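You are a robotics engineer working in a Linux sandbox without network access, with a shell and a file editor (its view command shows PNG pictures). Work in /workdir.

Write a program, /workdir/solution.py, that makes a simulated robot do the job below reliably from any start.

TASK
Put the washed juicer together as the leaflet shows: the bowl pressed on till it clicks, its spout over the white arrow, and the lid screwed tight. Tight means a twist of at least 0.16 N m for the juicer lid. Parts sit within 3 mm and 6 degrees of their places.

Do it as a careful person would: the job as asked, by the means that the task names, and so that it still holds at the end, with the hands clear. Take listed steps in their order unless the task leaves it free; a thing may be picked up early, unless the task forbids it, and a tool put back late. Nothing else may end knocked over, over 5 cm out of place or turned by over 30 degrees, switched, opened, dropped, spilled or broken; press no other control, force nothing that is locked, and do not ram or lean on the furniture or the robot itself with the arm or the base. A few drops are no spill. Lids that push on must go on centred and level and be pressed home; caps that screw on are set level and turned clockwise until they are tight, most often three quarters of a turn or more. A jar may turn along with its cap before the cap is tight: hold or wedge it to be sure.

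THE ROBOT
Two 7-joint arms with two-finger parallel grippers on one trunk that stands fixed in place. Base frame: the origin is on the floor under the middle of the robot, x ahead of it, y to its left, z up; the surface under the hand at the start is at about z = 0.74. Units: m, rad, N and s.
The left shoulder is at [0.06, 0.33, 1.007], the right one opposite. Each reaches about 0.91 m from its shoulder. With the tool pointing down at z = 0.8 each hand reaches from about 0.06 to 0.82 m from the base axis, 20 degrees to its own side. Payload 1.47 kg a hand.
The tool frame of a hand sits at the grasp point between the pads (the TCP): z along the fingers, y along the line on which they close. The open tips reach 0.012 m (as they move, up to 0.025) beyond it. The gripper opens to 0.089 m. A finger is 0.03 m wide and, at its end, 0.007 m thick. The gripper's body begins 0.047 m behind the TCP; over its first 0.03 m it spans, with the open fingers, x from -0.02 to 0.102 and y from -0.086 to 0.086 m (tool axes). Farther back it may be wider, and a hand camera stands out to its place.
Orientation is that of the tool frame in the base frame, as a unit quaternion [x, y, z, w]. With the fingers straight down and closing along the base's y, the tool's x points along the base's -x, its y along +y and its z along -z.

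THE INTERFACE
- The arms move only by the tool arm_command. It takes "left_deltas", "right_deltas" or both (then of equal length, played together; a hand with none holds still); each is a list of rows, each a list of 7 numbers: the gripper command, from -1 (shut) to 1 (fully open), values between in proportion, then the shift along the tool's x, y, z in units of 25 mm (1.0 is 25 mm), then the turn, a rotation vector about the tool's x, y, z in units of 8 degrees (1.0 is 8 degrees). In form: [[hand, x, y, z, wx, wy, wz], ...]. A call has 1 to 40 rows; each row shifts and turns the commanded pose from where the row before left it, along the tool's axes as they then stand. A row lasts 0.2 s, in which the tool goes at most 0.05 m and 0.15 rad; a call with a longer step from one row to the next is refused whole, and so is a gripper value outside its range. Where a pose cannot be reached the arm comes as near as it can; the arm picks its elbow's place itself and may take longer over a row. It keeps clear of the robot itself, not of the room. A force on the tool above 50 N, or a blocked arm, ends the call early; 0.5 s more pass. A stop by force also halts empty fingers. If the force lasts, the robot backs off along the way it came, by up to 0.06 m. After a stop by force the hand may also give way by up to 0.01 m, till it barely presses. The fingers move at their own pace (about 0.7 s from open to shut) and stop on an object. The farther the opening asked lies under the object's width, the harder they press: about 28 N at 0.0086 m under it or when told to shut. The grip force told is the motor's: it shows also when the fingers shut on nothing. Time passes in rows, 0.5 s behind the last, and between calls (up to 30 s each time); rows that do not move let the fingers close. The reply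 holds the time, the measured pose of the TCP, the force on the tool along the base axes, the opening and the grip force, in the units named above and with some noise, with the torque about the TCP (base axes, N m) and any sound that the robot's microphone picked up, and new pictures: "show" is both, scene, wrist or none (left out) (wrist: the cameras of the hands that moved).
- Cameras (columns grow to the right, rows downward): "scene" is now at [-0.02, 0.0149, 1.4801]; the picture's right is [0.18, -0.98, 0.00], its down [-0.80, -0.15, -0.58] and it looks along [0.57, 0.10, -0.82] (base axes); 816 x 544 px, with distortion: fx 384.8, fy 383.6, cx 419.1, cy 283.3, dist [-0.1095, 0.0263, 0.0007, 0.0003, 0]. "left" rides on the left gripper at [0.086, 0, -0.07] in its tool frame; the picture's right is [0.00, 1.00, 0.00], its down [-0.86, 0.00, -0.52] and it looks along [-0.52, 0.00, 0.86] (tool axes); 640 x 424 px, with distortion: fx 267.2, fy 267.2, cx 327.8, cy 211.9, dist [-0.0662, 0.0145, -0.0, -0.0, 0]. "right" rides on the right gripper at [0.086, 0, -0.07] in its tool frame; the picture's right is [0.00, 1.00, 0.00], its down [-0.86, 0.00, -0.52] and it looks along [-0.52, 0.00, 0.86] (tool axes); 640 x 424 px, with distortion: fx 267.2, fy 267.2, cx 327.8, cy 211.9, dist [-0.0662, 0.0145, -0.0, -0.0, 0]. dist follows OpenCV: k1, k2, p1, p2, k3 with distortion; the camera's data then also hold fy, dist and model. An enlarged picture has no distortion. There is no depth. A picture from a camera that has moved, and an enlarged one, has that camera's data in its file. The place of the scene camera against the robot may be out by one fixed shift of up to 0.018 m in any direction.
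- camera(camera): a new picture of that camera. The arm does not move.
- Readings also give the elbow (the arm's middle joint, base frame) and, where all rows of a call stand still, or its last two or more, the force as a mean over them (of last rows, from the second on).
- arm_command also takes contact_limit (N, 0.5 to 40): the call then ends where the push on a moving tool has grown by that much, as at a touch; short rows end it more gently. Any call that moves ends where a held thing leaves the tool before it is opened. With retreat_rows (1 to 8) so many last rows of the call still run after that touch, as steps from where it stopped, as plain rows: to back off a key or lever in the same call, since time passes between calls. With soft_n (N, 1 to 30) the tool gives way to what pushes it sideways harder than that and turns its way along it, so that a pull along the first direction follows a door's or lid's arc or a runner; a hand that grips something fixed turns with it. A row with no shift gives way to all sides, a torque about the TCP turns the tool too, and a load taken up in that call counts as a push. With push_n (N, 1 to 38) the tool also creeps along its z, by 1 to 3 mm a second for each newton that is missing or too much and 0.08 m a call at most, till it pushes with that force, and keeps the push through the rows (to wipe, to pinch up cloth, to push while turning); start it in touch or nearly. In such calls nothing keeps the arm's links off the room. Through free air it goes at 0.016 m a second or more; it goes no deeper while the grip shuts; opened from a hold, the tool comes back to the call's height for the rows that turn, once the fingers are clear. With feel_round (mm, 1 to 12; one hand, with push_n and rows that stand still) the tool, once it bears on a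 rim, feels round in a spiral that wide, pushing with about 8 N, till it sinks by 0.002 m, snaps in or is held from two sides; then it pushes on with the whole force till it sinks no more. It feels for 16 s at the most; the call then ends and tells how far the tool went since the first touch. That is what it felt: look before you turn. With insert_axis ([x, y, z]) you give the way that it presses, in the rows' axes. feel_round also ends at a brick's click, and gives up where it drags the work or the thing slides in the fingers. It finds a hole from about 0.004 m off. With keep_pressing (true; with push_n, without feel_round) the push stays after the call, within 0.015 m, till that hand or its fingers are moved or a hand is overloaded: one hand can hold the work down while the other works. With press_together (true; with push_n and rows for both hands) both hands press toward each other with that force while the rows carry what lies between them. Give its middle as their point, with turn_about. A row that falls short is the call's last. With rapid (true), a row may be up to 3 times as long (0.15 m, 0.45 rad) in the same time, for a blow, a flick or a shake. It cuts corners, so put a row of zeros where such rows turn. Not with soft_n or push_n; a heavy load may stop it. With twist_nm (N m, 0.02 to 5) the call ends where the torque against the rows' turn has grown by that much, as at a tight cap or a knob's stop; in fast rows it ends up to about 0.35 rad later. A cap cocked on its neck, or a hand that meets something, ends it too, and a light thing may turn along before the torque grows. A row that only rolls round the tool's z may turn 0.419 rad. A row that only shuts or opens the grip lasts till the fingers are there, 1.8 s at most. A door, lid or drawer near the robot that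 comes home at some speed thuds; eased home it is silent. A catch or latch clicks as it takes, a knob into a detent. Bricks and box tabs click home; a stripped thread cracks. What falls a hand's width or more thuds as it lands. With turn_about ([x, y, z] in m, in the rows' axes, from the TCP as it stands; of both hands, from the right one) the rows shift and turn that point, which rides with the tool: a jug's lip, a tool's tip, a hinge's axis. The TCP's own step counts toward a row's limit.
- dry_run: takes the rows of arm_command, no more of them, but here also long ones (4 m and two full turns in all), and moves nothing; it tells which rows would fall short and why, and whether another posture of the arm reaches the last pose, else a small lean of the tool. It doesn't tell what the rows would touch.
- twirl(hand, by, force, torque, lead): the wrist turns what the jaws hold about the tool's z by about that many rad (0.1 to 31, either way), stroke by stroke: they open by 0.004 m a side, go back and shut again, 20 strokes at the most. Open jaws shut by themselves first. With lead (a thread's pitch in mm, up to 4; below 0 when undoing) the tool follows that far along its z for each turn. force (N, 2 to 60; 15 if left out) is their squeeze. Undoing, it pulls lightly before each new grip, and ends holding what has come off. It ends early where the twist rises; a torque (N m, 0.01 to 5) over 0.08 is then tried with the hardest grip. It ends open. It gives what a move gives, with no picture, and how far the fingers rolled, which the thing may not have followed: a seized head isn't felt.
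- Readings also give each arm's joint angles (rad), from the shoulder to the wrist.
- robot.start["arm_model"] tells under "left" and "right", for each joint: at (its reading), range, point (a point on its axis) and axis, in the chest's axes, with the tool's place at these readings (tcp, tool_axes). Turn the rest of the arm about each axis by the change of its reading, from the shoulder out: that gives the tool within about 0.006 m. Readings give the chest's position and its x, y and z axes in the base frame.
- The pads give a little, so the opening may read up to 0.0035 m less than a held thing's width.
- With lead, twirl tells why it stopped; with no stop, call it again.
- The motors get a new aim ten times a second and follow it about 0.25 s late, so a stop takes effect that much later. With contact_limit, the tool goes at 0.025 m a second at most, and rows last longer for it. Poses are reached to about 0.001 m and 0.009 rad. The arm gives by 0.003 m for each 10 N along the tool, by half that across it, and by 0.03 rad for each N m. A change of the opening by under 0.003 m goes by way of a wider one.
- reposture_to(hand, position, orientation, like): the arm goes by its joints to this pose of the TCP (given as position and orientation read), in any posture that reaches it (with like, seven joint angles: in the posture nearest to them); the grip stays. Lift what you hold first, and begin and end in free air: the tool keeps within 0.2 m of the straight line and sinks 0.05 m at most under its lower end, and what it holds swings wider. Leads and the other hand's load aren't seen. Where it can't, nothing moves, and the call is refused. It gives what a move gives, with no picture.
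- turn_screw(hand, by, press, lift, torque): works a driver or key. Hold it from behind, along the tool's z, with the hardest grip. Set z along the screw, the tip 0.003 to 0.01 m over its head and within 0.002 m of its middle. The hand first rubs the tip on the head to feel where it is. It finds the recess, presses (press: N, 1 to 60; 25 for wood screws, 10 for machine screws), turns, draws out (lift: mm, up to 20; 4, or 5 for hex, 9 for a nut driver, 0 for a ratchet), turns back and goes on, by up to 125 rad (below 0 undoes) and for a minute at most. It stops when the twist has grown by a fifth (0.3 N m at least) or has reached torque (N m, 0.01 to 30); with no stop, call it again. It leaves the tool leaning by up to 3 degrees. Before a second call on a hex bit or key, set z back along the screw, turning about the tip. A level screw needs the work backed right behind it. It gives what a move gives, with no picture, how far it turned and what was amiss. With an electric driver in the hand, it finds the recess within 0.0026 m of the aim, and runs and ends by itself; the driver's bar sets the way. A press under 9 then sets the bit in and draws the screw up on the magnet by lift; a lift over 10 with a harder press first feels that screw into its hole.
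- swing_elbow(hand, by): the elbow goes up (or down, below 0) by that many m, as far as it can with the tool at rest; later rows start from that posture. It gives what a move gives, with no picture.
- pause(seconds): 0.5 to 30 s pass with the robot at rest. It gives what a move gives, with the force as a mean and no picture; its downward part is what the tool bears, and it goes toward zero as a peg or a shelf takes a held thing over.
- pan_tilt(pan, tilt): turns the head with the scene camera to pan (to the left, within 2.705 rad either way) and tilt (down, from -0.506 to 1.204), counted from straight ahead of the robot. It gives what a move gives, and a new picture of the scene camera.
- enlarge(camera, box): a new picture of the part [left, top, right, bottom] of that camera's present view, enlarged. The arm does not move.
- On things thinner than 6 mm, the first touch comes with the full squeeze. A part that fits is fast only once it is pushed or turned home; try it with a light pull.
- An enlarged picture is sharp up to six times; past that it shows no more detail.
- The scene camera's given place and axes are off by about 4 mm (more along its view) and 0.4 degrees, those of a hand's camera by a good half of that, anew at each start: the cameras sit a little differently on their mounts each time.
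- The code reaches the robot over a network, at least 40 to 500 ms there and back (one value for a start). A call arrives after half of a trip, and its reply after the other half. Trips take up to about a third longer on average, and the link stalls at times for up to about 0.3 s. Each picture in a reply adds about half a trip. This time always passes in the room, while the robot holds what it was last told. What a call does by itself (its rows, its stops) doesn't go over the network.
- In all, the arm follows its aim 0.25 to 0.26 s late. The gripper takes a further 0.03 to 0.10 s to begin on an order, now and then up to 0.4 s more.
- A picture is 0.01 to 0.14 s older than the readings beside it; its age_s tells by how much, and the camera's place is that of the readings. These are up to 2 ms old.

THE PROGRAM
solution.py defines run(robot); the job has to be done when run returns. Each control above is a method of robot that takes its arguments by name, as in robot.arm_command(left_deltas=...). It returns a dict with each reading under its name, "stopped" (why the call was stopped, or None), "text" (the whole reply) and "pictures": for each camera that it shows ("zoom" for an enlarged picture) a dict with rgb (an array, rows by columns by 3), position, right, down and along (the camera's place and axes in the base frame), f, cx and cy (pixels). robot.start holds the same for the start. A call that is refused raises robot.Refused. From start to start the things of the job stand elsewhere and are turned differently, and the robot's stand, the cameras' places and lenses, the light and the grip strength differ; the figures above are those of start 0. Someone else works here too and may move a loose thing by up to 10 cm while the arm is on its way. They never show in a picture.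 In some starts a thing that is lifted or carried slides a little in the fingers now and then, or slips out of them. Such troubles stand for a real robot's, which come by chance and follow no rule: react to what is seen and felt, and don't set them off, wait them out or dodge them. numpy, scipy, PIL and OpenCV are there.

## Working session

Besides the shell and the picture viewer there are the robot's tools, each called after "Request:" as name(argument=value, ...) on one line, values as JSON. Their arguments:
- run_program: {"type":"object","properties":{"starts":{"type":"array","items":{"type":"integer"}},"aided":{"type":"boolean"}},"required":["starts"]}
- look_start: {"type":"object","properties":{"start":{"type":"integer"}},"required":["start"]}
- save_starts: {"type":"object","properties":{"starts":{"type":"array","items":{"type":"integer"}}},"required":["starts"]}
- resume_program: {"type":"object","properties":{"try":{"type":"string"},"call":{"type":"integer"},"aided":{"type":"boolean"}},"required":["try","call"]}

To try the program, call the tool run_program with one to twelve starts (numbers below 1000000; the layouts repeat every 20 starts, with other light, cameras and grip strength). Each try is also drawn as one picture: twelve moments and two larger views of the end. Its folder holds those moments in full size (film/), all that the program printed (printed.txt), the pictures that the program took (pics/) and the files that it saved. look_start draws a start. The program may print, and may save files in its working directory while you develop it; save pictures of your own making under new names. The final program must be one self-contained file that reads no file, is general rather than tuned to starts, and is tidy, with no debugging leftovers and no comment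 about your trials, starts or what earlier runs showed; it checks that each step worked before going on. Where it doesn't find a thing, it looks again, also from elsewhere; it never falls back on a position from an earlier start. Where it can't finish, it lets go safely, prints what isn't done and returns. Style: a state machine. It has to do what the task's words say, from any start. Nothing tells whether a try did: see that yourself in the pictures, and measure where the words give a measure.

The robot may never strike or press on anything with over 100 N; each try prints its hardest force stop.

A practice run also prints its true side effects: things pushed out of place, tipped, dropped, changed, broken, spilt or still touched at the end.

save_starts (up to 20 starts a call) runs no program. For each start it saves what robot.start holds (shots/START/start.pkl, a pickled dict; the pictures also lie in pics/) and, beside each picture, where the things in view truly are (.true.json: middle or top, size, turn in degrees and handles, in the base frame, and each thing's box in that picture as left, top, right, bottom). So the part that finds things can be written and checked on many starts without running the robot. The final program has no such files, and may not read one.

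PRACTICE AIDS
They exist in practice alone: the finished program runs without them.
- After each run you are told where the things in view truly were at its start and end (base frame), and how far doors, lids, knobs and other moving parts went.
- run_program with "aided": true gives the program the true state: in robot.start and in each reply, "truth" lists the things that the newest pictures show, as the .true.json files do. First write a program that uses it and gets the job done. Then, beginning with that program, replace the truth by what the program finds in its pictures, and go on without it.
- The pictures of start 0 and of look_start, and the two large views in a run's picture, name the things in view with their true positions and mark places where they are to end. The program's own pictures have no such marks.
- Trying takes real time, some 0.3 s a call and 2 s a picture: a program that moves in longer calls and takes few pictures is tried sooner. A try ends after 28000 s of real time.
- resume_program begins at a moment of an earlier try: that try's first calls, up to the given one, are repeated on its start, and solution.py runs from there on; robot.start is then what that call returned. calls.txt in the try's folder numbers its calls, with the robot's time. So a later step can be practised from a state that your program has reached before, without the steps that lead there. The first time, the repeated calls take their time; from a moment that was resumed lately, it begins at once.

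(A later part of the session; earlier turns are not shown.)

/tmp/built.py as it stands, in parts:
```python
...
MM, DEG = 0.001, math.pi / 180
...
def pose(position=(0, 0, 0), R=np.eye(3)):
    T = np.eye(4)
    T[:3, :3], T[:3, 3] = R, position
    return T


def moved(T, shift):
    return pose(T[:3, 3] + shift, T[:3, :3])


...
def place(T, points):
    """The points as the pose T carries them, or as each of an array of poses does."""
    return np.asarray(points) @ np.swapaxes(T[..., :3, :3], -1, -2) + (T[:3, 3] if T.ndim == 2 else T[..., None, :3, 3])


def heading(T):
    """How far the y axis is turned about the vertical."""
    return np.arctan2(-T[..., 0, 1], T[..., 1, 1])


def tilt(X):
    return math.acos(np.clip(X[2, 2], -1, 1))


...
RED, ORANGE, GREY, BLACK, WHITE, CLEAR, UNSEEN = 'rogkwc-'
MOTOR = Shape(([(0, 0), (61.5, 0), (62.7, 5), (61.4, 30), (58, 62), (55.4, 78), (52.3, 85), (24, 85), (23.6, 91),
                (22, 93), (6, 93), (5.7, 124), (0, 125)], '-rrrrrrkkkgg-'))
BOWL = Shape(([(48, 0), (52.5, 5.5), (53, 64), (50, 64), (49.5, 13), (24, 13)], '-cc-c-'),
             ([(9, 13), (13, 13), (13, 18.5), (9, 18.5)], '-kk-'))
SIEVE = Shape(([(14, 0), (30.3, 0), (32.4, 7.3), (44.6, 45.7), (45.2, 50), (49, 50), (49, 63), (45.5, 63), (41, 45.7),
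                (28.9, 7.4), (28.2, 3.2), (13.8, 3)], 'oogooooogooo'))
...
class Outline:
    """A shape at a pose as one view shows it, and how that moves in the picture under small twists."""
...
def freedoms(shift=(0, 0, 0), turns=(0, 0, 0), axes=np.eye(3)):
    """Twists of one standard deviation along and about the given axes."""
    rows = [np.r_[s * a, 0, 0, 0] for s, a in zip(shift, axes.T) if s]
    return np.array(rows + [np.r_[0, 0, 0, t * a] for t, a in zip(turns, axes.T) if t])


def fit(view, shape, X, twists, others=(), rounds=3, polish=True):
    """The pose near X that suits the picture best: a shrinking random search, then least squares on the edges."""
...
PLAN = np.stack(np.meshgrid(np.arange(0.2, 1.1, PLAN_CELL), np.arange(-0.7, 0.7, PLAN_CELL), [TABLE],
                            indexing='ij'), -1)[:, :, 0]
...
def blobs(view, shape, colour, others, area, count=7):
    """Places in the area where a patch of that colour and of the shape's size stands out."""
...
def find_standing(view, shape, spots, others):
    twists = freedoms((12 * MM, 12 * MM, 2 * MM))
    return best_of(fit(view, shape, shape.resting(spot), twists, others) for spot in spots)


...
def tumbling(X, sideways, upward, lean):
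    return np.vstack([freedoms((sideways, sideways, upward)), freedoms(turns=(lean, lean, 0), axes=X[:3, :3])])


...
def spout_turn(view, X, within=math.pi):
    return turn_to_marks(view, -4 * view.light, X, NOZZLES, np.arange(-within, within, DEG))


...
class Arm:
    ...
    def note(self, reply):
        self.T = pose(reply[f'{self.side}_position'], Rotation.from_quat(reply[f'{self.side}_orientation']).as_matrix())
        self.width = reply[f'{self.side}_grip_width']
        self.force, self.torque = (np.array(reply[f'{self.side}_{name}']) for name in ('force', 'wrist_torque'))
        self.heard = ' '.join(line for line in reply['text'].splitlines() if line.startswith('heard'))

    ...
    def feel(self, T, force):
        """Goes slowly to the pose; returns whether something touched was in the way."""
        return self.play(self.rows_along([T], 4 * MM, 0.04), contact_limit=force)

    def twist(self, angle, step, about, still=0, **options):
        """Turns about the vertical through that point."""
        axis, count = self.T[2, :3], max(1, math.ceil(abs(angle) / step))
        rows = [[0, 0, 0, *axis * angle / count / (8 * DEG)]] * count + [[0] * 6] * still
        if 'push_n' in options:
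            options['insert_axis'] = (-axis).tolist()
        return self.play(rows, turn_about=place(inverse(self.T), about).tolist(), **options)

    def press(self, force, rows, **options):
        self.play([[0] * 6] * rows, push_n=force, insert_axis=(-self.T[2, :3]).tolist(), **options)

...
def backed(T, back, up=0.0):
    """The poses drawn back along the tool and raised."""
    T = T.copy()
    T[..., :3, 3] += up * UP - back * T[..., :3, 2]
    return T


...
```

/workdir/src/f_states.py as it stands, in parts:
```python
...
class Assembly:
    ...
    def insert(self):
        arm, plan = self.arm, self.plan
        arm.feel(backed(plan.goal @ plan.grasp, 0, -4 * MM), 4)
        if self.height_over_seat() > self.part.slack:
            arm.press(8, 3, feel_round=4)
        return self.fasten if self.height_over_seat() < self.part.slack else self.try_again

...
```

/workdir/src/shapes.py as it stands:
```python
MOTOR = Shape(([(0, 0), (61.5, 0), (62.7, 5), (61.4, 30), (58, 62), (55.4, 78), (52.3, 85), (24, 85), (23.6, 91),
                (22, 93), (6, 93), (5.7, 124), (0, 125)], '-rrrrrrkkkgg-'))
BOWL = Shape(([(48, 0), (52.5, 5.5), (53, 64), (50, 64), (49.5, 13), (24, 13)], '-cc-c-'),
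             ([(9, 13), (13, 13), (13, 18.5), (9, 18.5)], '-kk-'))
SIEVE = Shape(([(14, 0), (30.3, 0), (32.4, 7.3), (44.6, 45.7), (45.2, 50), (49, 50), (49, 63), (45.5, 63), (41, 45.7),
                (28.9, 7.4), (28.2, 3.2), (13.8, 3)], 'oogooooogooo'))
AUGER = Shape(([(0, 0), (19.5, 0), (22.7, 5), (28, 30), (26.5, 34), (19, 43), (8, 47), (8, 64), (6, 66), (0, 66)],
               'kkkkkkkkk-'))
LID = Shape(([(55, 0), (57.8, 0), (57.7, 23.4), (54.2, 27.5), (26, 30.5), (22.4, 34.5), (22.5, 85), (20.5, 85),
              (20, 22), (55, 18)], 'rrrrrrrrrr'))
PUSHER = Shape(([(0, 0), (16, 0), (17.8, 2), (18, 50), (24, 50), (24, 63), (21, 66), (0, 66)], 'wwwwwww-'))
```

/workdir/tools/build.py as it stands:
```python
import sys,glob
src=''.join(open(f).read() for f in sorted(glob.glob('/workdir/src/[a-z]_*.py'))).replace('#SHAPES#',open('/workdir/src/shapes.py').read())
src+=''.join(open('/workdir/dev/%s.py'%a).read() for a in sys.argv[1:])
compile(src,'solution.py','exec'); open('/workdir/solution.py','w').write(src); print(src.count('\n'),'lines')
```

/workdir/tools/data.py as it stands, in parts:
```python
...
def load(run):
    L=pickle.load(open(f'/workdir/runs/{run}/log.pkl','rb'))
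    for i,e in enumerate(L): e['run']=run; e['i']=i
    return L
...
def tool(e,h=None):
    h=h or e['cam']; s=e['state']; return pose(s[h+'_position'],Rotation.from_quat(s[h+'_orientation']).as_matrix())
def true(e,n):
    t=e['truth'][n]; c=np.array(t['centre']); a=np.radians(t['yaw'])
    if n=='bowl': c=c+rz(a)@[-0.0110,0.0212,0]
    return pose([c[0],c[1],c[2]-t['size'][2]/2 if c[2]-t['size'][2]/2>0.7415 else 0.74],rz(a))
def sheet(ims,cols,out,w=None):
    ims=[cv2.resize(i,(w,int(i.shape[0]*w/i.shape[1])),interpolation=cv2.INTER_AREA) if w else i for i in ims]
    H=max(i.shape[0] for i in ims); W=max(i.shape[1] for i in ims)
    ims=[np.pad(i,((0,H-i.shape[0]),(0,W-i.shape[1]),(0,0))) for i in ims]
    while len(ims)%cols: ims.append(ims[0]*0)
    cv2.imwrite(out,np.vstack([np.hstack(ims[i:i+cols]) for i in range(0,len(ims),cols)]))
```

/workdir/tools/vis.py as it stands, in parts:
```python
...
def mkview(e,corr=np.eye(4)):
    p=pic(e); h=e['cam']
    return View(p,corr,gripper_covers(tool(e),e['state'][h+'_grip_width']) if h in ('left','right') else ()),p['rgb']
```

Request:
resume_program(try="019_start11", call=126, aided=true)

```text
start 11: the program ran to its end; ended at 254 s after 28 calls; force stops 0; side effects: jc lid is still touched; picture: runs/020_start11/film.png
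truly, at the start (base frame, m): juicer sieve middle [0.768, -0.221, 0.771], turned -52.0 degrees; juicer auger middle [0.635, -0.236, 0.773], turned -121.0 degrees; juicer pusher middle [0.537, -0.085, 0.773], turned 112.0 degrees; juicer bowl middle [0.706, 0.184, 0.772], turned 178.0 degrees; juicer lid middle [0.516, 0.08, 0.782], turned -93.0 degrees; juicer motor middle [0.67, -0.075, 0.802], turned -90.0 degrees; blue bottle hood middle [0.565, 0.315, 0.762], turned 90.0 degrees
truly, at the end (base frame, m): juicer sieve middle [0.669, -0.075, 0.87], turned 10.0 degrees; juicer auger middle [0.67, -0.075, 0.877], turned -89.0 degrees; juicer pusher middle [0.537, -0.085, 0.773], turned 112.0 degrees; juicer bowl middle [0.649, -0.086, 0.857], turned -91.0 degrees; juicer lid middle [0.67, -0.075, 0.922], turned -112.0 degrees; juicer motor middle [0.67, -0.075, 0.802], turned -91.0 degrees; juicer leaflet middle [0.963, -0.009, 0.873], turned -90.0 degrees; yellow bottle collar middle [0.555, 0.405, 0.751], turned 90.0 degrees; pink bottle hood middle [0.655, 0.315, 0.762], turned 90.0 degrees; yellow bottle hood middle [0.745, 0.315, 0.762], turned 90.0 degrees; blue bottle hood middle [0.565, 0.315, 0.762], turned 90.0 degrees; blue baby bottle middle [0.565, 0.925, 0.8], turned -130.0 degrees
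start p [670.7 -74.9 953.3] h -16.2 F [0.9 1.6 0.6] tq [-0.05 -0.02 -0.03] 
go p [670.6 -75.1 953.1] h -28.0 F [0.6 1.9 4.4] tq [-0.06  0.12  0.06] 
go p [670.6 -75.2 952.9] h -40.0 F [0.6 1.5 3.6] tq [-0.1   0.08  0.03] 
go p [670.2 -75.5 952.8] h -52.0 F [2.  3.3 4.5] tq [-0.12  0.16  0.02] 
go p [670.1 -75.6 952.6] h -64.0 F [1.6 3.1 4.6] tq [-0.11  0.16  0.06] 
go p [669.9 -75.6 952.4] h -76.0 F [1.9 3.4 4.2] tq [-0.13  0.15  0.05] 
go p [669.9 -75.6 952.2] h -87.7 F [1.2 3.9 4.6] tq [-0.08  0.12  0.  ] 
go p [669.8 -75.5 952. ] h -99.9 F [-1.   0.8  4.3] tq [0.11 0.18 0.04] 
go p [669.6 -75.6 951.8] h -111.8 F [0.7 2.5 5.5] tq [ 0.19  0.15 -0.02] 
go p [669.3 -75.3 951.6] h -124.1 F [0.6 1.6 4.6] tq [0.21 0.1  0.04] 
go p [669.2 -75.2 951.4] h -136.0 F [0.5 1.6 4.1] tq [0.18 0.14 0.01] 
go p [669.1 -75.  951.2] h -148.0 F [-0.2  1.7  4.2] tq [0.12 0.14 0.02] 
go p [669.1 -75.1 951. ] h -160.0 F [0.8 3.1 4.4] tq [0.18 0.1  0.06] 
go p [669.1 -74.9 950.8] h -172.0 F [0.2 3.1 4.1] tq [0.2  0.12 0.06] 
go p [669.1 -74.8 950.6] h 176.2 F [-3.4  2.3  4. ] tq [ 0.14 -0.05  0.04] 
go p [669.3 -74.6 950.4] h 164.1 F [-2.8  1.   5.5] tq [ 0.17 -0.03  0.03] 
go p [669.3 -74.4 950.2] h 152.3 F [-3.7  2.1  5.4] tq [ 0.2  -0.05  0.02] 
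go p [669.5 -74.2 950. ] h 140.3 F [-5.   2.   6.2] tq [ 0.18 -0.18  0.07] 
hit p [669.5 -73.9 949.7] h 128.6 F [0.6 1.4 0.3] tq [ 0.    0.02 -0.11] 
t p [669.5 -73.9 949.7] h 127.2 F [ 1.3 -0.1  0.3] tq [-0.04 -0.02  0.24] 
t p [669.5 -73.8 949.6] h 125.1 F [ 0.2  0.  -0.2] tq [-0.03  0.02  0.28] 
t p [669.5 -73.8 949.6] h 123.1 F [0.3 0.1 1.6] tq [-0.01  0.02  0.23] 
t p [669.6 -73.8 949.6] h 121.2 F [-0.3 -0.2 -0.3] tq [0.01 0.01 0.25] 
t p [669.6 -73.8 949.6] h 119.3 F [-0.8 -1.   0.3] tq [-0.02 -0.01  0.33] 
t p [669.6 -73.8 949.5] h 117.3 F [0.8 1.4 0.3] tq [ 0.   -0.01  0.31] 
t p [669.7 -73.8 949.5] h 115.4 F [-0.5 -0.6 -0.3] tq [ 0.03 -0.03  0.32] 
t p [669.6 -73.6 949.5] h 113.8 F [ 1.5  1.7 -0.2] tq [-0.01  0.01  0.59] 
t p [669.9 -74.2 949.5] h 111.9 F [1.6 1.5 1.1] tq [ 0.04 -0.02  0.72] 
[('juicer sieve', [0.669, -0.075, 0.87], 10.0), ('juicer auger', [0.67, -0.075, 0.877], -89.0), ('juicer pusher', [0.537, -0.085, 0.773], 112.0), ('juicer bowl', [0.649, -0.086, 0.857], -91.0), ('juicer lid', [0.67, -0.075, 0.922], -112.0), ('juicer motor', [0.67, -0.075, 0.802], -91.0), ('juicer leaflet', [0.963, -0.009, 0.873], -90.0)]
```

```bash
cd /workdir && tail -3 runs/020_start11/calls.txt && cat > dev/e_lid2.py <<'EOF'

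def _arm(robot, side, command):
    a=Arm.__new__(Arm); sign=1 if side=='left' else -1
    a.robot,a.side=robot,side; a.shoulder=np.array([0.06,sign*0.33,1.007]); a.command,a.holding,a.parked,a.correction=command,None,False,None
    a.note(robot.start); return a
def run(robot):
    a=_arm(robot,'right',-1.0); axis=np.array([0.669,-0.075,0.74])
    def show(t): print(t,'p',np.round(a.T[:3,3]*1e3,1),'h %.1f'%(heading(a.T)/DEG),'F',a.force,'tq',a.torque,a.heard)
    def truth():
        r=robot.camera(camera='scene')
        print([(t['name'][7:],t['centre'],t['yaw']) for t in r['truth'] if t['name'][7:] in ('bowl','lid','motor')])
    show('start'); truth()
    if abs(a.torque[2])>0.3:
        for i in range(10):
            a.twist(-1*DEG,1*DEG,axis,still=3); show('t')
            if 'pop' in a.heard: break
        truth()
    for f in (12,20,30):
        a.press(f,6); show('press')
        if 'snap' in a.heard: break
    truth()
    for i in range(4):
        a.twist(-2*DEG,1*DEG,axis,still=3); show('t')
    truth()
EOF
python3 tools/build.py e_lid2
```

```text
152 251.8 s arm_command
153 253.6 s arm_command
154 253.6 s camera
1479 lines
```

Request:
resume_program(try="019_start11", call=127, aided=true)

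```text
start 11: the program ran to its end; ended at 234 s after 10 calls; force stops 0; side effects: jc lid is still touched; picture: runs/021_start11/film.png
truly, at the start (base frame, m): juicer sieve middle [0.768, -0.221, 0.771], turned -52.0 degrees; juicer auger middle [0.635, -0.236, 0.773], turned -121.0 degrees; juicer pusher middle [0.537, -0.085, 0.773], turned 112.0 degrees; juicer bowl middle [0.706, 0.184, 0.772], turned 178.0 degrees; juicer lid middle [0.516, 0.08, 0.782], turned -93.0 degrees; juicer motor middle [0.67, -0.075, 0.802], turned -90.0 degrees; blue bottle hood middle [0.565, 0.315, 0.762], turned 90.0 degrees
truly, at the end (base frame, m): juicer sieve middle [0.67, -0.074, 0.869], turned -10.0 degrees; juicer pusher middle [0.537, -0.085, 0.773], turned 112.0 degrees; juicer bowl middle [0.647, -0.077, 0.857], turned -110.0 degrees; juicer lid middle [0.671, -0.074, 0.922], turned -126.0 degrees; juicer motor middle [0.67, -0.075, 0.802], turned -90.0 degrees; juicer leaflet middle [0.963, -0.009, 0.873], turned -90.0 degrees; yellow bottle collar middle [0.555, 0.405, 0.751], turned 90.0 degrees; pink bottle hood middle [0.655, 0.315, 0.762], turned 90.0 degrees; yellow bottle hood middle [0.745, 0.315, 0.762], turned 90.0 degrees; blue bottle hood middle [0.565, 0.315, 0.762], turned 90.0 degrees; blue baby bottle middle [0.565, 0.925, 0.8], turned -130.0 degrees
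start p [668.9 -73.9 949.8] h 105.5 F [ 1.1 -0.8  2.4] tq [0.01 0.05 0.05] heard: pop
[('bowl', [0.645, -0.078, 0.857], -110.0), ('lid', [0.669, -0.075, 0.922], -121.0), ('motor', [0.67, -0.075, 0.802], -90.0)]
press p [668.9 -73.9 949.8] h 105.5 F [-1.8 -0.8 11. ] tq [-0.15  0.35 -0.02] 
press p [668.8 -73.9 949.6] h 105.3 F [-6.7 -3.6 20.1] tq [-0.18  0.34 -0.01] 
press p [669.7 -73.4 945.2] h 105.2 F [-6.  -1.8 26.3] tq [-0.11  0.44 -0.15] 
[('bowl', [0.646, -0.077, 0.857], -110.0), ('lid', [0.67, -0.074, 0.922], -120.0), ('motor', [0.67, -0.075, 0.802], -90.0)]
t p [669.9 -73.4 944.4] h 104.0 F [-2.8 -2.1 25.4] tq [-0.3   0.44  0.22] 
t p [670.  -73.3 944. ] h 101.9 F [-7.4 -4.5 25.9] tq [-0.18  0.45  0.24] 
t p [670.  -73.3 943. ] h 100.0 F [-1.9  1.5 23.3] tq [-0.26  0.44  0.27] 
t p [670.  -73.2 943. ] h 98.2 F [-2.2 -1.8 23.7] tq [-0.03  0.5   0.26] 
[('bowl', [0.647, -0.077, 0.857], -110.0), ('lid', [0.671, -0.074, 0.922], -126.0), ('motor', [0.67, -0.075, 0.802], -90.0)]
```

```bash
cd /workdir && cat > dev/e_lid2.py <<'EOF'

def _arm(robot, side, command):
    a=Arm.__new__(Arm); sign=1 if side=='left' else -1
    a.robot,a.side=robot,side; a.shoulder=np.array([0.06,sign*0.33,1.007]); a.command,a.holding,a.parked,a.correction=command,None,False,None
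    a.note(robot.start); return a
def run(robot):
    a=_arm(robot,'right',-1.0); axis=np.array([0.669,-0.075,0.74])
    def show(t): print(t,'p',np.round(a.T[:3,3]*1e3,1),'h %.1f'%(heading(a.T)/DEG),'F',a.force,'tq',a.torque,a.heard)
    def truth():
        r=robot.camera(camera='scene')
        print([(t['name'][7:],t['centre'],t['yaw']) for t in r['truth'] if t['name'][7:] in ('bowl','lid','motor')])
    show('start'); truth()
    for i in range(8):
        a.twist(-1*DEG,1*DEG,axis,still=3); show('t')
        if 'pop' in a.heard: break
    truth()
    for up in (0.006,0.012):
        z=a.T.copy()
        h=a.feel(backed(a.T,0,up),15); show('up %s'%h); truth()
        a.feel(backed(z,0,-0.003),6); show('down')
        if 'snap' in a.heard: break
        for f in (12,20):
            a.press(f,6); show('press')
            if 'snap' in a.heard: break
        if 'snap' in a.heard: break
    truth()
EOF
python3 tools/build.py e_lid2
```

```text
1481 lines
```

Request:
resume_program(try="020_start11", call=153, aided=true)

```text
start 11: the program ran to its end; ended at 276 s after 21 calls; force stops 0; side effects: jc lid is still touched; picture: runs/022_start11/film.png
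truly, at the start (base frame, m): juicer sieve middle [0.768, -0.221, 0.771], turned -52.0 degrees; juicer auger middle [0.635, -0.236, 0.773], turned -121.0 degrees; juicer pusher middle [0.537, -0.085, 0.773], turned 112.0 degrees; juicer bowl middle [0.706, 0.184, 0.772], turned 178.0 degrees; juicer lid middle [0.516, 0.08, 0.782], turned -93.0 degrees; juicer motor middle [0.67, -0.075, 0.802], turned -90.0 degrees; blue bottle hood middle [0.565, 0.315, 0.762], turned 90.0 degrees
truly, at the end (base frame, m): juicer sieve middle [0.67, -0.076, 0.87], turned 6.0 degrees; juicer pusher middle [0.537, -0.085, 0.773], turned 112.0 degrees; juicer bowl middle [0.649, -0.086, 0.857], turned -95.0 degrees; juicer lid middle [0.671, -0.076, 0.922], turned -116.0 degrees; juicer motor middle [0.671, -0.076, 0.802], turned -95.0 degrees; juicer leaflet middle [0.963, -0.009, 0.873], turned -90.0 degrees; yellow bottle collar middle [0.555, 0.405, 0.751], turned 90.0 degrees; pink bottle hood middle [0.655, 0.315, 0.762], turned 90.0 degrees; yellow bottle hood middle [0.745, 0.315, 0.762], turned 90.0 degrees; blue bottle hood middle [0.565, 0.315, 0.762], turned 90.0 degrees; blue baby bottle middle [0.565, 0.925, 0.8], turned -130.0 degrees
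start p [669.9 -74.3 949.5] h 111.9 F [1.1 1.4 0.6] tq [-0.03 -0.02  0.73] 
[('bowl', [0.649, -0.086, 0.857], -91.0), ('lid', [0.67, -0.075, 0.922], -112.0), ('motor', [0.67, -0.075, 0.802], -91.0)]
t p [670.  -74.6 949.5] h 111.1 F [2.1 2.1 0.8] tq [0.02 0.02 0.71] 
t p [670.  -74.6 949.5] h 109.8 F [-0.6 -0.3 -0.3] tq [ 0.02 -0.01  0.72] 
t p [670.  -74.6 949.5] h 109.5 F [ 0.  -1.2 -1. ] tq [ 0.   -0.06  0.92] 
t p [669.9 -74.5 949.4] h 108.3 F [-0.3 -0.2 -0.5] tq [ 0.02 -0.01  0.79] 
t p [669.8 -74.1 949.4] h 107.2 F [ 0.3  0.4 -0.1] tq [0.03 0.01 0.81] 
t p [669.9 -74.3 949.4] h 106.1 F [ 1.   2.3 -0.3] tq [ 0.04 -0.03  0.72] 
t p [670.3 -75.4 949.5] h 103.9 F [3.2 2.4 0. ] tq [0.08 0.04 0.22] 
t p [670.4 -75.3 949.5] h 103.6 F [3.5 0.8 0.4] tq [-0.04  0.05  0.59] 
[('bowl', [0.649, -0.086, 0.857], -95.0), ('lid', [0.671, -0.076, 0.922], -116.0), ('motor', [0.671, -0.076, 0.802], -95.0)]
up False p [670.3 -75.4 949.5] h 103.5 F [ 4.3  1.4 -3.8] tq [ 0.04 -0.18  0.45] 
[('bowl', [0.649, -0.086, 0.857], -95.0), ('lid', [0.671, -0.077, 0.922], -116.0), ('motor', [0.671, -0.077, 0.803], -95.0)]
down p [670.4 -75.4 949.5] h 103.4 F [4.1 0.1 0.9] tq [-0.05 -0.08  0.42] 
press p [670.3 -75.4 949.4] h 103.3 F [-1.1 -2.3 12.6] tq [-0.09  0.28  0.38] 
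press p [670.3 -75.4 949.3] h 103.2 F [-4.3 -3.4 20.6] tq [-0.13  0.28  0.33] 
up False p [670.3 -75.4 949.3] h 103.2 F [-0.7 -1.4  6.8] tq [-0.02 -0.1   0.34] 
[('bowl', [0.649, -0.086, 0.857], -95.0), ('lid', [0.671, -0.076, 0.922], -116.0), ('motor', [0.671, -0.077, 0.802], -95.0)]
down p [670.5 -75.4 949.3] h 103.2 F [-3.6 -0.1  2.2] tq [-0.01 -0.23  0.11] 
press p [670.4 -75.3 949.3] h 103.2 F [-6.6 -3.1 12.7] tq [-0.09 -0.02  0.34] 
press p [670.4 -75.3 949.3] h 103.2 F [-7.7 -4.7 20.1] tq [-0.2   0.22  0.32] 
[('bowl', [0.649, -0.086, 0.857], -95.0), ('lid', [0.671, -0.076, 0.922], -116.0), ('motor', [0.671, -0.076, 0.802], -95.0)]
```

```bash
cd /workdir && cut -c1-190 runs/019_start15/trace.txt | head -24; cat tools/vis.py; cat tools/data.py | head -40; cat /tmp/t6.py
```

```text
  4    8.6 survey   bowl   l at [659  86 900] t51 err [  10.3 -227.4  128.1] t0 yaw -80.1 leaflet 0.798 (4.6s)
  5    8.6 read_arr bowl   l at [659  86 900] t51 err [  10.3 -227.4  128.1] t0 yaw -80.1 motor [630.3  63.3 740. ] -0.2 (0.1s)
 19   53.1 calibrat bowl   r at [659  86 900] t51 err [  10.3 -227.4  128.1] t0 yaw -80.1 motor [621.   75.3 740. ] -0.2 (0.6s)
 23   65.2 survey   bowl   r at [670  95 902] t49 err [  21.  -219.2  129.7] t0 yaw -80.3 leaflet 0.810 (4.0s)
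 23   65.2   !! choose Trouble('no way to take hold of the bowl')
 23   65.2 choose   bowl   r at [670  95 902] t49 (0.2s)
 23   65.2 recover  bowl   r at [670  95 902] t49 (0.0s)
 25   71.0 survey   bowl   r at [649 315 773] t0 err [0.7 1.4 1.4] t0 yaw -0.3 leaflet 0.810 (0.9s)
 26   71.0 choose   bowl   l at [649 315 773] t0 plan c0.2 seat1 lam0 lean 0/0 roll -1.8/0.2 goal [0.62 0.08 0.82] t0 (0.1s)
 28   77.3 approach bowl   l at [649 314 772] t0 err [0.1 0.1 0.2] t0 yaw -0.0 (0.1s)
 32   84.0 close_in bowl   l at [711 268 772] t0 err [-0.9  0.1 -0.1] t0 yaw 0.0 (0.4s)
 33   84.0 choose   bowl   l at [711 268 772] t0 plan c0.2 seat1 lam0 lean 0/0 roll -1.2/0.9 goal [0.62 0.08 0.82] t0 (0.1s)
 35   86.2 approach bowl   l at [711 268 772] t0 err [-0.4 -0.3  0.2] t0 yaw 0.7 (0.1s)
 40   94.2 close_in bowl   l at [710 269 772] t0 err [-1.1  0.8 -0. ] t0 yaw 0.4 (0.2s)
 43   97.7 take_hol bowl   l at [709 267 781] t0 err [-0.4  0.5  0.2] t0 yaw 0.3 w 4.8 over -75.8 (0.1s)
 45  102.7 carry    bowl   l at [556  48 910] t0 w 4.8 over 53.4 (0.0s)
 52  110.4 align    bowl   l at [621  75 867] t0 w 4.8 over 10.0 (0.3s)
 53  112.1     .. arm_command ['heard: snap'] stopped in row 4 (left hand): the force on the tool changed by as much as was asked; the commanded pose now lies on the row's line
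 53  112.1 insert   bowl   l at [620  75 857] t0 w 4.8 over 0.3 (0.0s)
 53  112.1 press_bo bowl   l at [620  75 857] t0 w 4.8 over 0.3 (0.0s)
 55  115.2 release  bowl   l at [708 269 772] t0 (0.0s)
 56  115.2 check    bowl   l (0.1s)
 60  125.8 survey   sieve  l at [628 -64 772] t0 err [0.2 0.5 0.5] t0 leaflet 0.810 (0.4s)
 61  125.8 choose   sieve  l at [628 -64 772] t0 plan c0.0 seat1 lam0 lean 0/0 roll -0.4/-0.0 goal [0.62 0.08 0.84] t0 (0.2s)
import sys; sys.path.insert(0,'/workdir/tools')
from data import load,pic,runs,tool,true,sheet
import glob
_src=''.join(open(f).read() for f in sorted(glob.glob('/workdir/src/[a-z]_*.py'))).replace('#SHAPES#',open('/workdir/src/shapes.py').read())
open('/tmp/built.py','w').write(_src)
exec(compile(_src,'/tmp/built.py','exec'))
SH=dict(motor=MOTOR,bowl=BOWL,sieve=SIEVE,auger=AUGER,lid=LID,pusher=PUSHER)
def overlay(rgb,view,shape,X,k=2,pad=25,col=(255,255,0),others=(),gamma=0.75):
    o=Outline(view,shape,X,others)
    if len(o.uv)==0: return np.zeros((50,50,3),np.uint8)
    lo=np.maximum(o.uv.min(0)-pad,0).astype(int); hi=np.minimum(o.uv.max(0)+pad,view.size).astype(int)
    if k is None: k=380/max(hi-lo)
    im=(255*(rgb[lo[1]:hi[1],lo[0]:hi[0],::-1]/255.)**gamma).astype(np.uint8)
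    im=cv2.resize(im,None,fx=k,fy=k,interpolation=cv2.INTER_CUBIC)
    for u,v in (o.uv-lo+0.5)*k-0.5: cv2.circle(im,(int(u*16),int(v*16)),14,col,-1,cv2.LINE_AA,4)
    return im
def mkview(e,corr=np.eye(4)):
    p=pic(e); h=e['cam']
    return View(p,corr,gripper_covers(tool(e),e['state'][h+'_grip_width']) if h in ('left','right') else ()),p['rgb']
import pickle,glob,cv2,numpy as np,math
from scipy.spatial.transform import Rotation
def rz(a):
    c,s=math.cos(a),math.sin(a); return np.array([[c,-s,0],[s,c,0],[0,0,1.]])
def pose(p=(0,0,0),R=np.eye(3)):
    T=np.eye(4); T[:3,:3]=R; T[:3,3]=p; return T
def load(run):
    L=pickle.load(open(f'/workdir/runs/{run}/log.pkl','rb'))
    for i,e in enumerate(L): e['run']=run; e['i']=i
    return L
def pic(e):
    p=dict(e['pic']); p['rgb']=cv2.imdecode(p['rgb'],1); return p
def runs(prefix): return sorted(r.split('/')[-2] for r in glob.glob(f'/workdir/runs/{prefix}*/log.pkl'))
def tool(e,h=None):
    h=h or e['cam']; s=e['state']; return pose(s[h+'_position'],Rotation.from_quat(s[h+'_orientation']).as_matrix())
def true(e,n):
    t=e['truth'][n]; c=np.array(t['centre']); a=np.radians(t['yaw'])
    if n=='bowl': c=c+rz(a)@[-0.0110,0.0212,0]
    return pose([c[0],c[1],c[2]-t['size'][2]/2 if c[2]-t['size'][2]/2>0.7415 else 0.74],rz(a))
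def sheet(ims,cols,out,w=None):
    ims=[cv2.resize(i,(w,int(i.shape[0]*w/i.shape[1])),interpolation=cv2.INTER_AREA) if w else i for i in ims]
    H=max(i.shape[0] for i in ims); W=max(i.shape[1] for i in ims)
    ims=[np.pad(i,((0,H-i.shape[0]),(0,W-i.shape[1]),(0,0))) for i in ims]
    while len(ims)%cols: ims.append(ims[0]*0)
    cv2.imwrite(out,np.vstack([np.hstack(ims[i:i+cols]) for i in range(0,len(ims),cols)]))
import sys; sys.path.insert(0,'/workdir/tools')
from vis import *
import pickle,time
COL=dict(motor=RED,lid=RED,sieve=ORANGE,bowl=CLEAR,pusher=WHITE,auger=BLACK)
area=(PLAN[...,0]<0.86)&(PLAN[...,0]>0.28)&(abs(PLAN[...,1])<0.55)
for r in runs('016'):
    L=load(r); e=L[1]; v,rgb=mkview(e); oth=[]; line=r; t=time.time()
    for n,c in COL.items():
        sp=blobs(v,SH[n],c,oth,area); ms=[find_standing(v,SH[n],[s],oth) for s in sp]; m=best_of(ms); oth.append((SH[n],m.X))
        d=(m.X-true(L[3],n))[:2,3]*1e3
        if n=='motor': d0=d; M=m.X
        wrong=[q for q in ms if apart(q.X,m.X)>0.02]; w=best_of(wrong)
        line+=' | %s#%d %.0f %.2f/%.2f (%.2f/%.2f)'%(n[:3],[q is m for q in ms].index(True),np.linalg.norm(d-d0*(n!='motor')),m.edges,m.colour,w.edges,w.colour)
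    z,_=mkview(L[2]); mz=fit(z,MOTOR,M,freedoms((0.002,0.002,0.015),axes=z.T[:3,:3]),rounds=4); a,q=arrow_turn(z,mz.X)
    print(line,'zoom %.2f arrow %.1f %.2f'%(mz.edges,wrap(a-np.pi)/DEG,q),np.round((mz.X-true(L[3],'motor'))[:3,3]*1e3),round(time.time()-t,1))
```

```bash
cd /workdir && grep -n "sieve" runs/019_start3/trace.txt | cut -c1-190 | head -24; grep -n "\.\." runs/019_start3/trace.txt | cut -c1-250 | head
```

```text
16: 51  101.6 survey   sieve  l at [412  53 772] t0 err [0.6 0.8 0.6] t0 leaflet 0.766 (0.3s)
17: 52  101.6 choose   sieve  l at [412  53 772] t0 plan c0.0 seat1 lam0 lean 0/0 roll -0.0/0.0 goal [0.57 0.08 0.84] t0 (0.1s)
18: 54  108.2 approach sieve  l at [411  53 772] t0 err [-0.   0.7  0.8] t0 (0.1s)
19: 59  116.6 close_in sieve  l at [411  53 772] t0 err [-0.2  0.7  0.6] t0 (0.2s)
20: 62  119.8 take_hol sieve  l at [409  52 779] t0 err [-0.1 -1.1  1.4] t2 w 7.5 over -91.1 (0.1s)
21: 64  123.2 carry    sieve  l at [510 112 936] t0 w 6.4 over 65.3 (0.0s)
22: 68  126.9 align    sieve  l at [569  73 930] t0 w 6.4 over 59.5 (0.2s)
23: 70  148.0 insert   sieve  l at [565  74 871] t0 w 6.4 over 0.3 (0.0s)
24: 72  150.9 release  sieve  l at [409  54 772] t0 (0.0s)
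25: 73  150.9   !! check Trouble('the sieve does not sit in its place')
26: 73  150.9 check    sieve  l at [409  54 772] t0 err [-159.5  -28.3 -104.4] t2 (0.1s)
27: 75  155.6 recover  sieve  l (0.0s)
28: 79  163.1 survey   sieve  l at [566  83 881] t1 err [-3.   0.8  4.7] t2 leaflet 0.762 (3.9s)
29: 80  163.1 choose   sieve  l at [566  83 881] t1 plan c0.0 seat1 lam0 lean 1/0 roll -0.0/-0.0 goal [0.57 0.08 0.84] t0 (0.2s)
30: 82  172.0 approach sieve  l at [570  83 877] t2 err [0.6 0.8 1.1] t2 (0.1s)
31: 87  180.2 close_in sieve  l at [569  83 876] t2 err [-0.2  0.5  0. ] t2 (0.3s)
32: 90  183.4 take_hol sieve  l at [569  81 883] t1 err [-0.1 -2.   0.4] t2 w 6.8 over 12.9 (0.1s)
33: 92  185.7 carry    sieve  l at [505 105 935] t0 w 6.8 over 64.9 (0.0s)
34: 96  189.3 align    sieve  l at [570  74 930] t0 w 6.4 over 59.2 (0.3s)
35: 97  193.5 insert   sieve  l at [570  75 870] t0 w 6.4 over -0.6 (0.0s)
36: 99  196.4 release  sieve  l at [569  83 876] t2 (0.0s)
37:100  196.4 check    sieve  l (0.1s)
11: 44   90.8     .. arm_command ['heard: snap'] stopped in row 4 (left hand): the force on the tool changed by as much as was asked; the commanded pose now lies on the row's line
46:123  236.0     .. arm_command [] stopped in row 11 (left hand): the torque grew by the amount asked; the commanded pose is now the measured one
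58:155  298.4     .. arm_command [] stopped in row 30 (left hand): the torque grew by the amount asked; the commanded pose is now the measured one
```

```bash
cd /workdir && cat > /tmp/u1.py <<'EOF'
import sys; sys.path.insert(0,'/workdir/tools')
from vis import *
L=load('019_start15')
ims=[]
for e in L:
    if e['cam']=='zoom' and e['tag']=='survey' and e['n']<30:
        v,rgb=mkview(e); v.T=moved(v.T,e['shift'])
        oth=[(MOTOR,e['X']['motor'])]
        sp=blobs(v,BOWL,CLEAR,oth,PLAN[...,0]<0.81)
        print(e['n'],np.round(sp[:,:2],3).tolist())
        ms=[find_standing(v,BOWL,[s],oth) for s in sp]
        print([(round(m.edges,2),round(m.colour,2)) for m in ms])
        X=true(L[-1],'bowl'); X=pose([.648,.314,.74])
        m=fit(v,BOWL,X,freedoms((.012,.012,.002)),oth); print('true',m.X[:3,3],m.edges,m.colour, spout_turn(v,m.X))
        ims.append(rgb[...,::-1])
sheet(ims[:1],1,'/tmp/a.png')
EOF
python3 /tmp/u1.py
```

```text
4 [[0.632, 0.292], [0.296, -0.172], [0.296, -0.34], [0.252, 0.404], [0.504, -0.024], [0.592, -0.444], [0.804, -0.056]]
[(0.31, 0.69), (0.1, 0.77), (0.04, 0.96), (np.float64(0.07), np.float64(0.73)), (0.12, 0.23), (0.04, 0.96), (0.14, 0.73)]
true [0.64638098 0.29699155 0.73832873] 0.3102545294405421 0.6918126102003506 (np.float64(1.4535292801760318), 0.9085153341293335)
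23 [[0.636, 0.312], [0.296, -0.168], [0.296, -0.34], [0.508, -0.012], [0.6, -0.448], [0.548, -0.256], [0.244, 0.412]]
[(0.34, 0.72), (0.08, 0.81), (0.02, 0.96), (0.13, 0.23), (0.03, 0.97), (0.03, 0.95), (np.float64(0.02), np.float64(0.5))]
true [0.64965524 0.31524544 0.74110411] 0.3371201501190084 0.7201341598102489 (np.float64(1.4603497062607786), 0.907935619354248)
25 [[0.636, 0.312], [0.296, -0.168], [0.296, -0.34], [0.508, -0.012], [0.6, -0.448], [0.548, -0.256], [0.244, 0.412]]
[(0.34, 0.72), (0.08, 0.82), (0.02, 0.96), (0.13, 0.2), (0.04, 0.97), (0.03, 0.95), (np.float64(0.02), np.float64(0.5))]
true [0.6497064  0.31526184 0.7411296 ] 0.3349502832187326 0.7209789864467931 (np.float64(1.4608115319694457), 0.9082446098327637)
```

View /tmp/a.png

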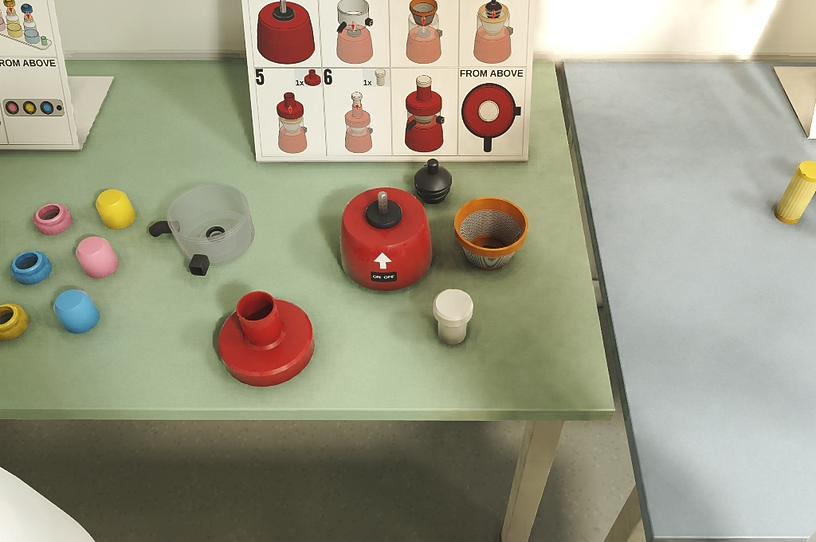

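```bash
cd /workdir && cat > /tmp/u2.py <<'EOF'
import sys; sys.path.insert(0,'/workdir/tools')
from vis import *
L=load('019_start3')
ims=[]
for e in L:
    if e['name']=='sieve' and e['tag'] in('take_hold','align','check') :
        v,rgb=mkview(e,e['corr'][e['cam']]); T=tool(e)
        t=e['truth']['sieve']; print(e['n'],e['tag'],'true',t['centre'],t['tilt'],'sieve' if 'juicer sieve' in e['seen'] else '-','tool',np.round(T[:3,3]*1e3,1),'w',e['state'][e['cam']+'_grip_width'],'motor',e['truth']['motor']['centre'],np.round(e['X']['motor'][:3,3]*1e3,1))
        X=pose(np.array(t['centre'])-[0,0,.0315]); m=fit(v,SIEVE,X,tumbling(X,.002,.002,4*DEG))
        print('   fit',np.round(place(m.X,SIEVE.middle)*1e3,1),round(tilt(m.X)/DEG,1),np.round(m.X[:2,2],3),round(m.edges,2))
        im=(255*(rgb[...,::-1]/255.)**0.8).astype(np.uint8)
        o=Outline(v,SIEVE,m.X)
        for u,w in o.uv: cv2.circle(im,(int(u*16),int(w*16)),12,(255,255,0),-1,cv2.LINE_AA,4)
        ims.append(im)
sheet(ims[:4],2,'/tmp/a.png')
EOF
python3 /tmp/u2.py
```

```text
61 take_hold true [0.41, 0.053, 0.772] 0 sieve tool [378.7  20.1 817.3] w 0.0075 motor [0.57, 0.075, 0.802] [569.8  76.  740. ]
   fit [409.4  54.1 771.4] 0.5 [ 0.001 -0.008] 0.59
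65 align true [0.508, 0.109, 0.925] 9 sieve tool [488.9  73.  981.4] w 0.0064 motor [0.57, 0.075, 0.802] [569.4  75.3 740. ]
   fit [507.7 109.3 925. ] 8.8 [0.08  0.131] 0.58
67 align true [0.569, 0.074, 0.932] 1 sieve tool [545.8  31.5 982. ] w 0.0064 motor [0.57, 0.075, 0.802] [569.4  75.3 740. ]
   fit [568.6  74.8 931.9] 0.8 [0.011 0.007] 0.56
73 check true [0.569, 0.082, 0.876] 2 sieve tool [541.8  35.9 973.9] w 0.0231 motor [0.57, 0.075, 0.802] [569.4  75.3 740. ]
   fit [568.9  83.  876.1] 2.3 [-0.012 -0.038] 0.62
89 take_hold true [0.569, 0.082, 0.876] 2 sieve tool [586.8 121.9 923.6] w 0.0068 motor [0.57, 0.075, 0.802] [569.4  75.3 740. ]
   fit [568.6  82.6 876.5] 1.5 [-0.002 -0.027] 0.63
93 align true [0.506, 0.107, 0.934] 2 sieve tool [522.5 146.9 981.6] w 0.0068 motor [0.57, 0.075, 0.802] [570.   75.8 740. ]
   fit [505.4 107.2 934. ] 2.5 [-0.033 -0.029] 0.63
95 align true [0.572, 0.075, 0.93] 3 sieve tool [589.1 115.7 979.8] w 0.0064 motor [0.57, 0.075, 0.802] [570.   75.8 740. ]
   fit [571.7  75.9 930.7] 3.6 [-0.042 -0.047] 0.62
100 check true [0.569, 0.076, 0.87] 0 sieve tool [588.4 118.6 976.1] w 0.0228 motor [0.57, 0.075, 0.802] [570.   75.8 740. ]
   fit [569.1  76.4 869.4] 0.2 [ 0.003 -0.002] 0.67
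```

View /tmp/a.png

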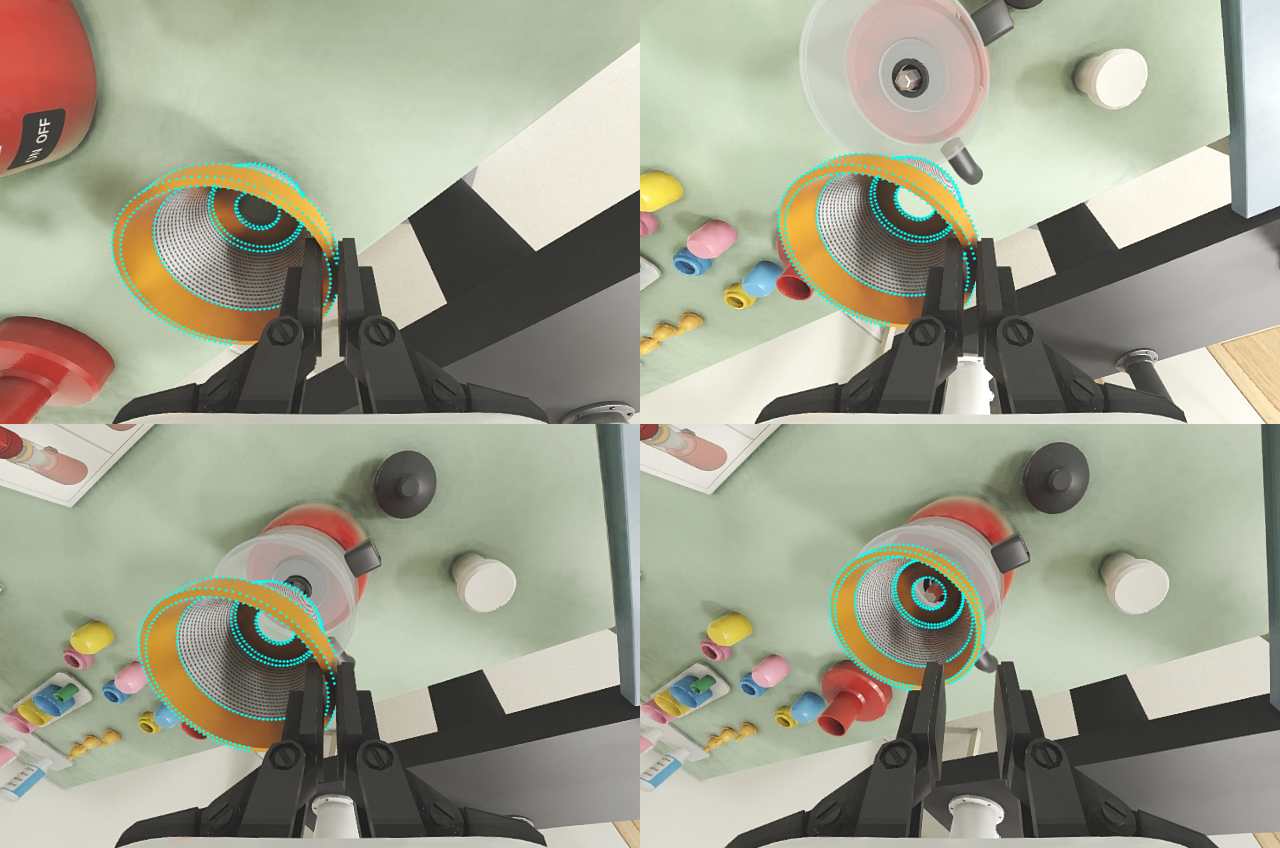

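```bash
cd /workdir && cat > dev/e_sv.py <<'EOF'

def _arm(robot, side, command):
    a=Arm.__new__(Arm); sign=1 if side=='left' else -1
    a.robot,a.side=robot,side; a.shoulder=np.array([0.06,sign*0.33,1.007]); a.command,a.holding,a.parked,a.correction=command,None,False,None
    a.note(robot.start); return a
def run(robot):
    a=_arm(robot,'left',-1.0)
    def show(t):
        r=robot.camera(camera='left'); tr=[(t['centre'],t['tilt']) for t in r['truth'] if t['name'][7:] in ('sieve',)]
        print(t,'p',np.round(a.T[:3,3]*1e3,1),np.round(a.T[:2,2],3),'F',a.force,'w',a.width,tr)
    show('start'); T=a.T
    for d in (20,40,48,52,56,60,63):
        h=a.feel(backed(T,0,-d*MM),4); show('%d %s'%(d,h))
        if h: break
EOF
python3 tools/build.py e_sv
```

```text
1469 lines
```

Request:
resume_program(try="019_start3", call=68, aided=true)

```text
start 3: the program ran to its end; ended at 138 s after 15 calls; force stops 0; side effects: jc sieve is still touched; picture: runs/023_start3/film.png
truly, at the start (base frame, m): juicer sieve middle [0.411, 0.052, 0.771], turned -40.0 degrees; juicer auger middle [0.593, -0.04, 0.773], turned -14.0 degrees; juicer pusher middle [0.482, -0.071, 0.773], turned -97.0 degrees; juicer bowl middle [0.63, 0.342, 0.772], turned -74.0 degrees; juicer lid middle [0.457, 0.343, 0.782], turned 168.0 degrees; blue bottle hood middle [0.465, 0.465, 0.762], turned 90.0 degrees; juicer motor middle [0.57, 0.075, 0.802], turned -90.0 degrees; pink bottle hood middle [0.555, 0.465, 0.762], turned 90.0 degrees; yellow bottle collar middle [0.455, 0.555, 0.751], turned 90.0 degrees; yellow bottle hood middle [0.645, 0.465, 0.762], turned 90.0 degrees
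truly, at the end (base frame, m): juicer sieve middle [0.57, 0.074, 0.87], turned -23.0 degrees; juicer auger middle [0.593, -0.04, 0.773], turned -14.0 degrees; juicer pusher middle [0.482, -0.071, 0.773], turned -97.0 degrees; juicer bowl middle [0.549, 0.064, 0.857], turned -90.0 degrees; juicer lid middle [0.457, 0.343, 0.782], turned 168.0 degrees; juicer motor middle [0.57, 0.075, 0.802], turned -90.0 degrees; juicer leaflet middle [0.869, 0.106, 0.873], turned -93.0 degrees; filter seal middle [0.53, -0.715, 0.76], turned 90.0 degrees; mineral cartridge middle [0.605, -0.575, 0.785], turned 90.0 degrees; filter seal middle [0.53, -0.79, 0.76], turned 90.0 degrees; seal board middle [0.53, -0.79, 0.749], turned -90.0 degrees; sediment cartridge middle [0.655, -0.505, 0.785], turned 90.0 degrees; filter seal middle [0.53, -0.865, 0.76], turned 90.0 degrees
start p [546.1  31.9 979.5] [0.085 0.138] F [-1.1  0.4 -1.1] w 0.0063 [([0.57, 0.075, 0.93], 0)]
20 False p [545.9  33.3 959.2] [0.083 0.139] F [ 0.4 -0.5 -1.5] w 0.0063 [([0.57, 0.077, 0.91], 0)]
40 False p [546.2  31.4 939.4] [0.083 0.139] F [-0.4 -0.5 -1. ] w 0.0063 [([0.57, 0.075, 0.89], 0)]
48 False p [546.9  31.8 931.7] [0.083 0.139] F [-0.7 -0.3 -0.3] w 0.0063 [([0.57, 0.075, 0.882], 0)]
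52 False p [545.4  31.5 927.3] [0.091 0.138] F [-0.1 -0.1 -1. ] w 0.0063 [([0.569, 0.075, 0.878], 0)]
56 False p [546.8  32.3 923.7] [0.083 0.137] F [ 0.2 -0.5 -0.9] w 0.0063 [([0.57, 0.075, 0.874], 1)]
60 False p [545.9  31.4 919.8] [0.083 0.137] F [-0.5 -0.7 -0.8] w 0.0063 [([0.57, 0.075, 0.87], 0)]
63 True p [545.9  30.9 919.4] [0.084 0.136] F [-0.8  0.2  0.9] w 0.0063 [([0.57, 0.074, 0.87], 0)]
```

```bash
cd /workdir && sed -n 66,72p runs/019_start3/calls.txt; sed -i 's/for d in (20,40,48,52,56,60,63):/for d in (-3,2,4,6,8,10):/' dev/e_sv.py && python3 tools/build.py e_sv
```

```text
66 125.7 s arm_command
67 125.8 s camera
68 126.9 s arm_command
69 130.7 s arm_command
70 148.0 s arm_command
71 149.5 s arm_command
72 150.9 s arm_command
1469 lines
```

Request:
resume_program(try="019_start3", call=69, aided=true)

```text
start 3: the program ran to its end; ended at 135 s after 7 calls; force stops 0; side effects: jc sieve is still touched; picture: runs/024_start3/film.png
truly, at the start (base frame, m): juicer sieve middle [0.411, 0.052, 0.771], turned -40.0 degrees; juicer auger middle [0.593, -0.04, 0.773], turned -14.0 degrees; juicer pusher middle [0.482, -0.071, 0.773], turned -97.0 degrees; juicer bowl middle [0.63, 0.342, 0.772], turned -74.0 degrees; juicer lid middle [0.457, 0.343, 0.782], turned 168.0 degrees; blue bottle hood middle [0.465, 0.465, 0.762], turned 90.0 degrees; juicer motor middle [0.57, 0.075, 0.802], turned -90.0 degrees; pink bottle hood middle [0.555, 0.465, 0.762], turned 90.0 degrees; yellow bottle collar middle [0.455, 0.555, 0.751], turned 90.0 degrees; yellow bottle hood middle [0.645, 0.465, 0.762], turned 90.0 degrees
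truly, at the end (base frame, m): juicer sieve middle [0.571, 0.079, 0.877], turned -23.0 degrees; juicer auger middle [0.593, -0.04, 0.773], turned -14.0 degrees; juicer pusher middle [0.482, -0.071, 0.773], turned -97.0 degrees; juicer bowl middle [0.549, 0.064, 0.857], turned -90.0 degrees; juicer lid middle [0.457, 0.343, 0.782], turned 168.0 degrees; juicer motor middle [0.57, 0.075, 0.802], turned -90.0 degrees; juicer leaflet middle [0.869, 0.106, 0.873], turned -93.0 degrees; filter seal middle [0.53, -0.715, 0.76], turned 90.0 degrees; mineral cartridge middle [0.605, -0.575, 0.785], turned 90.0 degrees; filter seal middle [0.53, -0.79, 0.76], turned 90.0 degrees; seal board middle [0.53, -0.79, 0.749], turned -90.0 degrees; sediment cartridge middle [0.655, -0.505, 0.785], turned 90.0 degrees; filter seal middle [0.53, -0.865, 0.76], turned 90.0 degrees
start p [546.4  34.7 924.3] [0.083 0.139] F [-1.1  0.3 -1.2] w 0.0063 [([0.571, 0.079, 0.877], 2)]
-3 False p [545.4  34.6 927.8] [0.083 0.139] F [ 0.4 -0.5 -1.5] w 0.0063 [([0.57, 0.079, 0.88], 2)]
2 False p [546.4  34.4 924. ] [0.084 0.14 ] F [-1.3 -0.4  1.9] w 0.0063 [([0.571, 0.079, 0.876], 2)]
4 True p [546.6  34.  923.2] [0.082 0.141] F [-1.4 -0.3  1.8] w 0.0063 [([0.571, 0.079, 0.877], 4)]
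```

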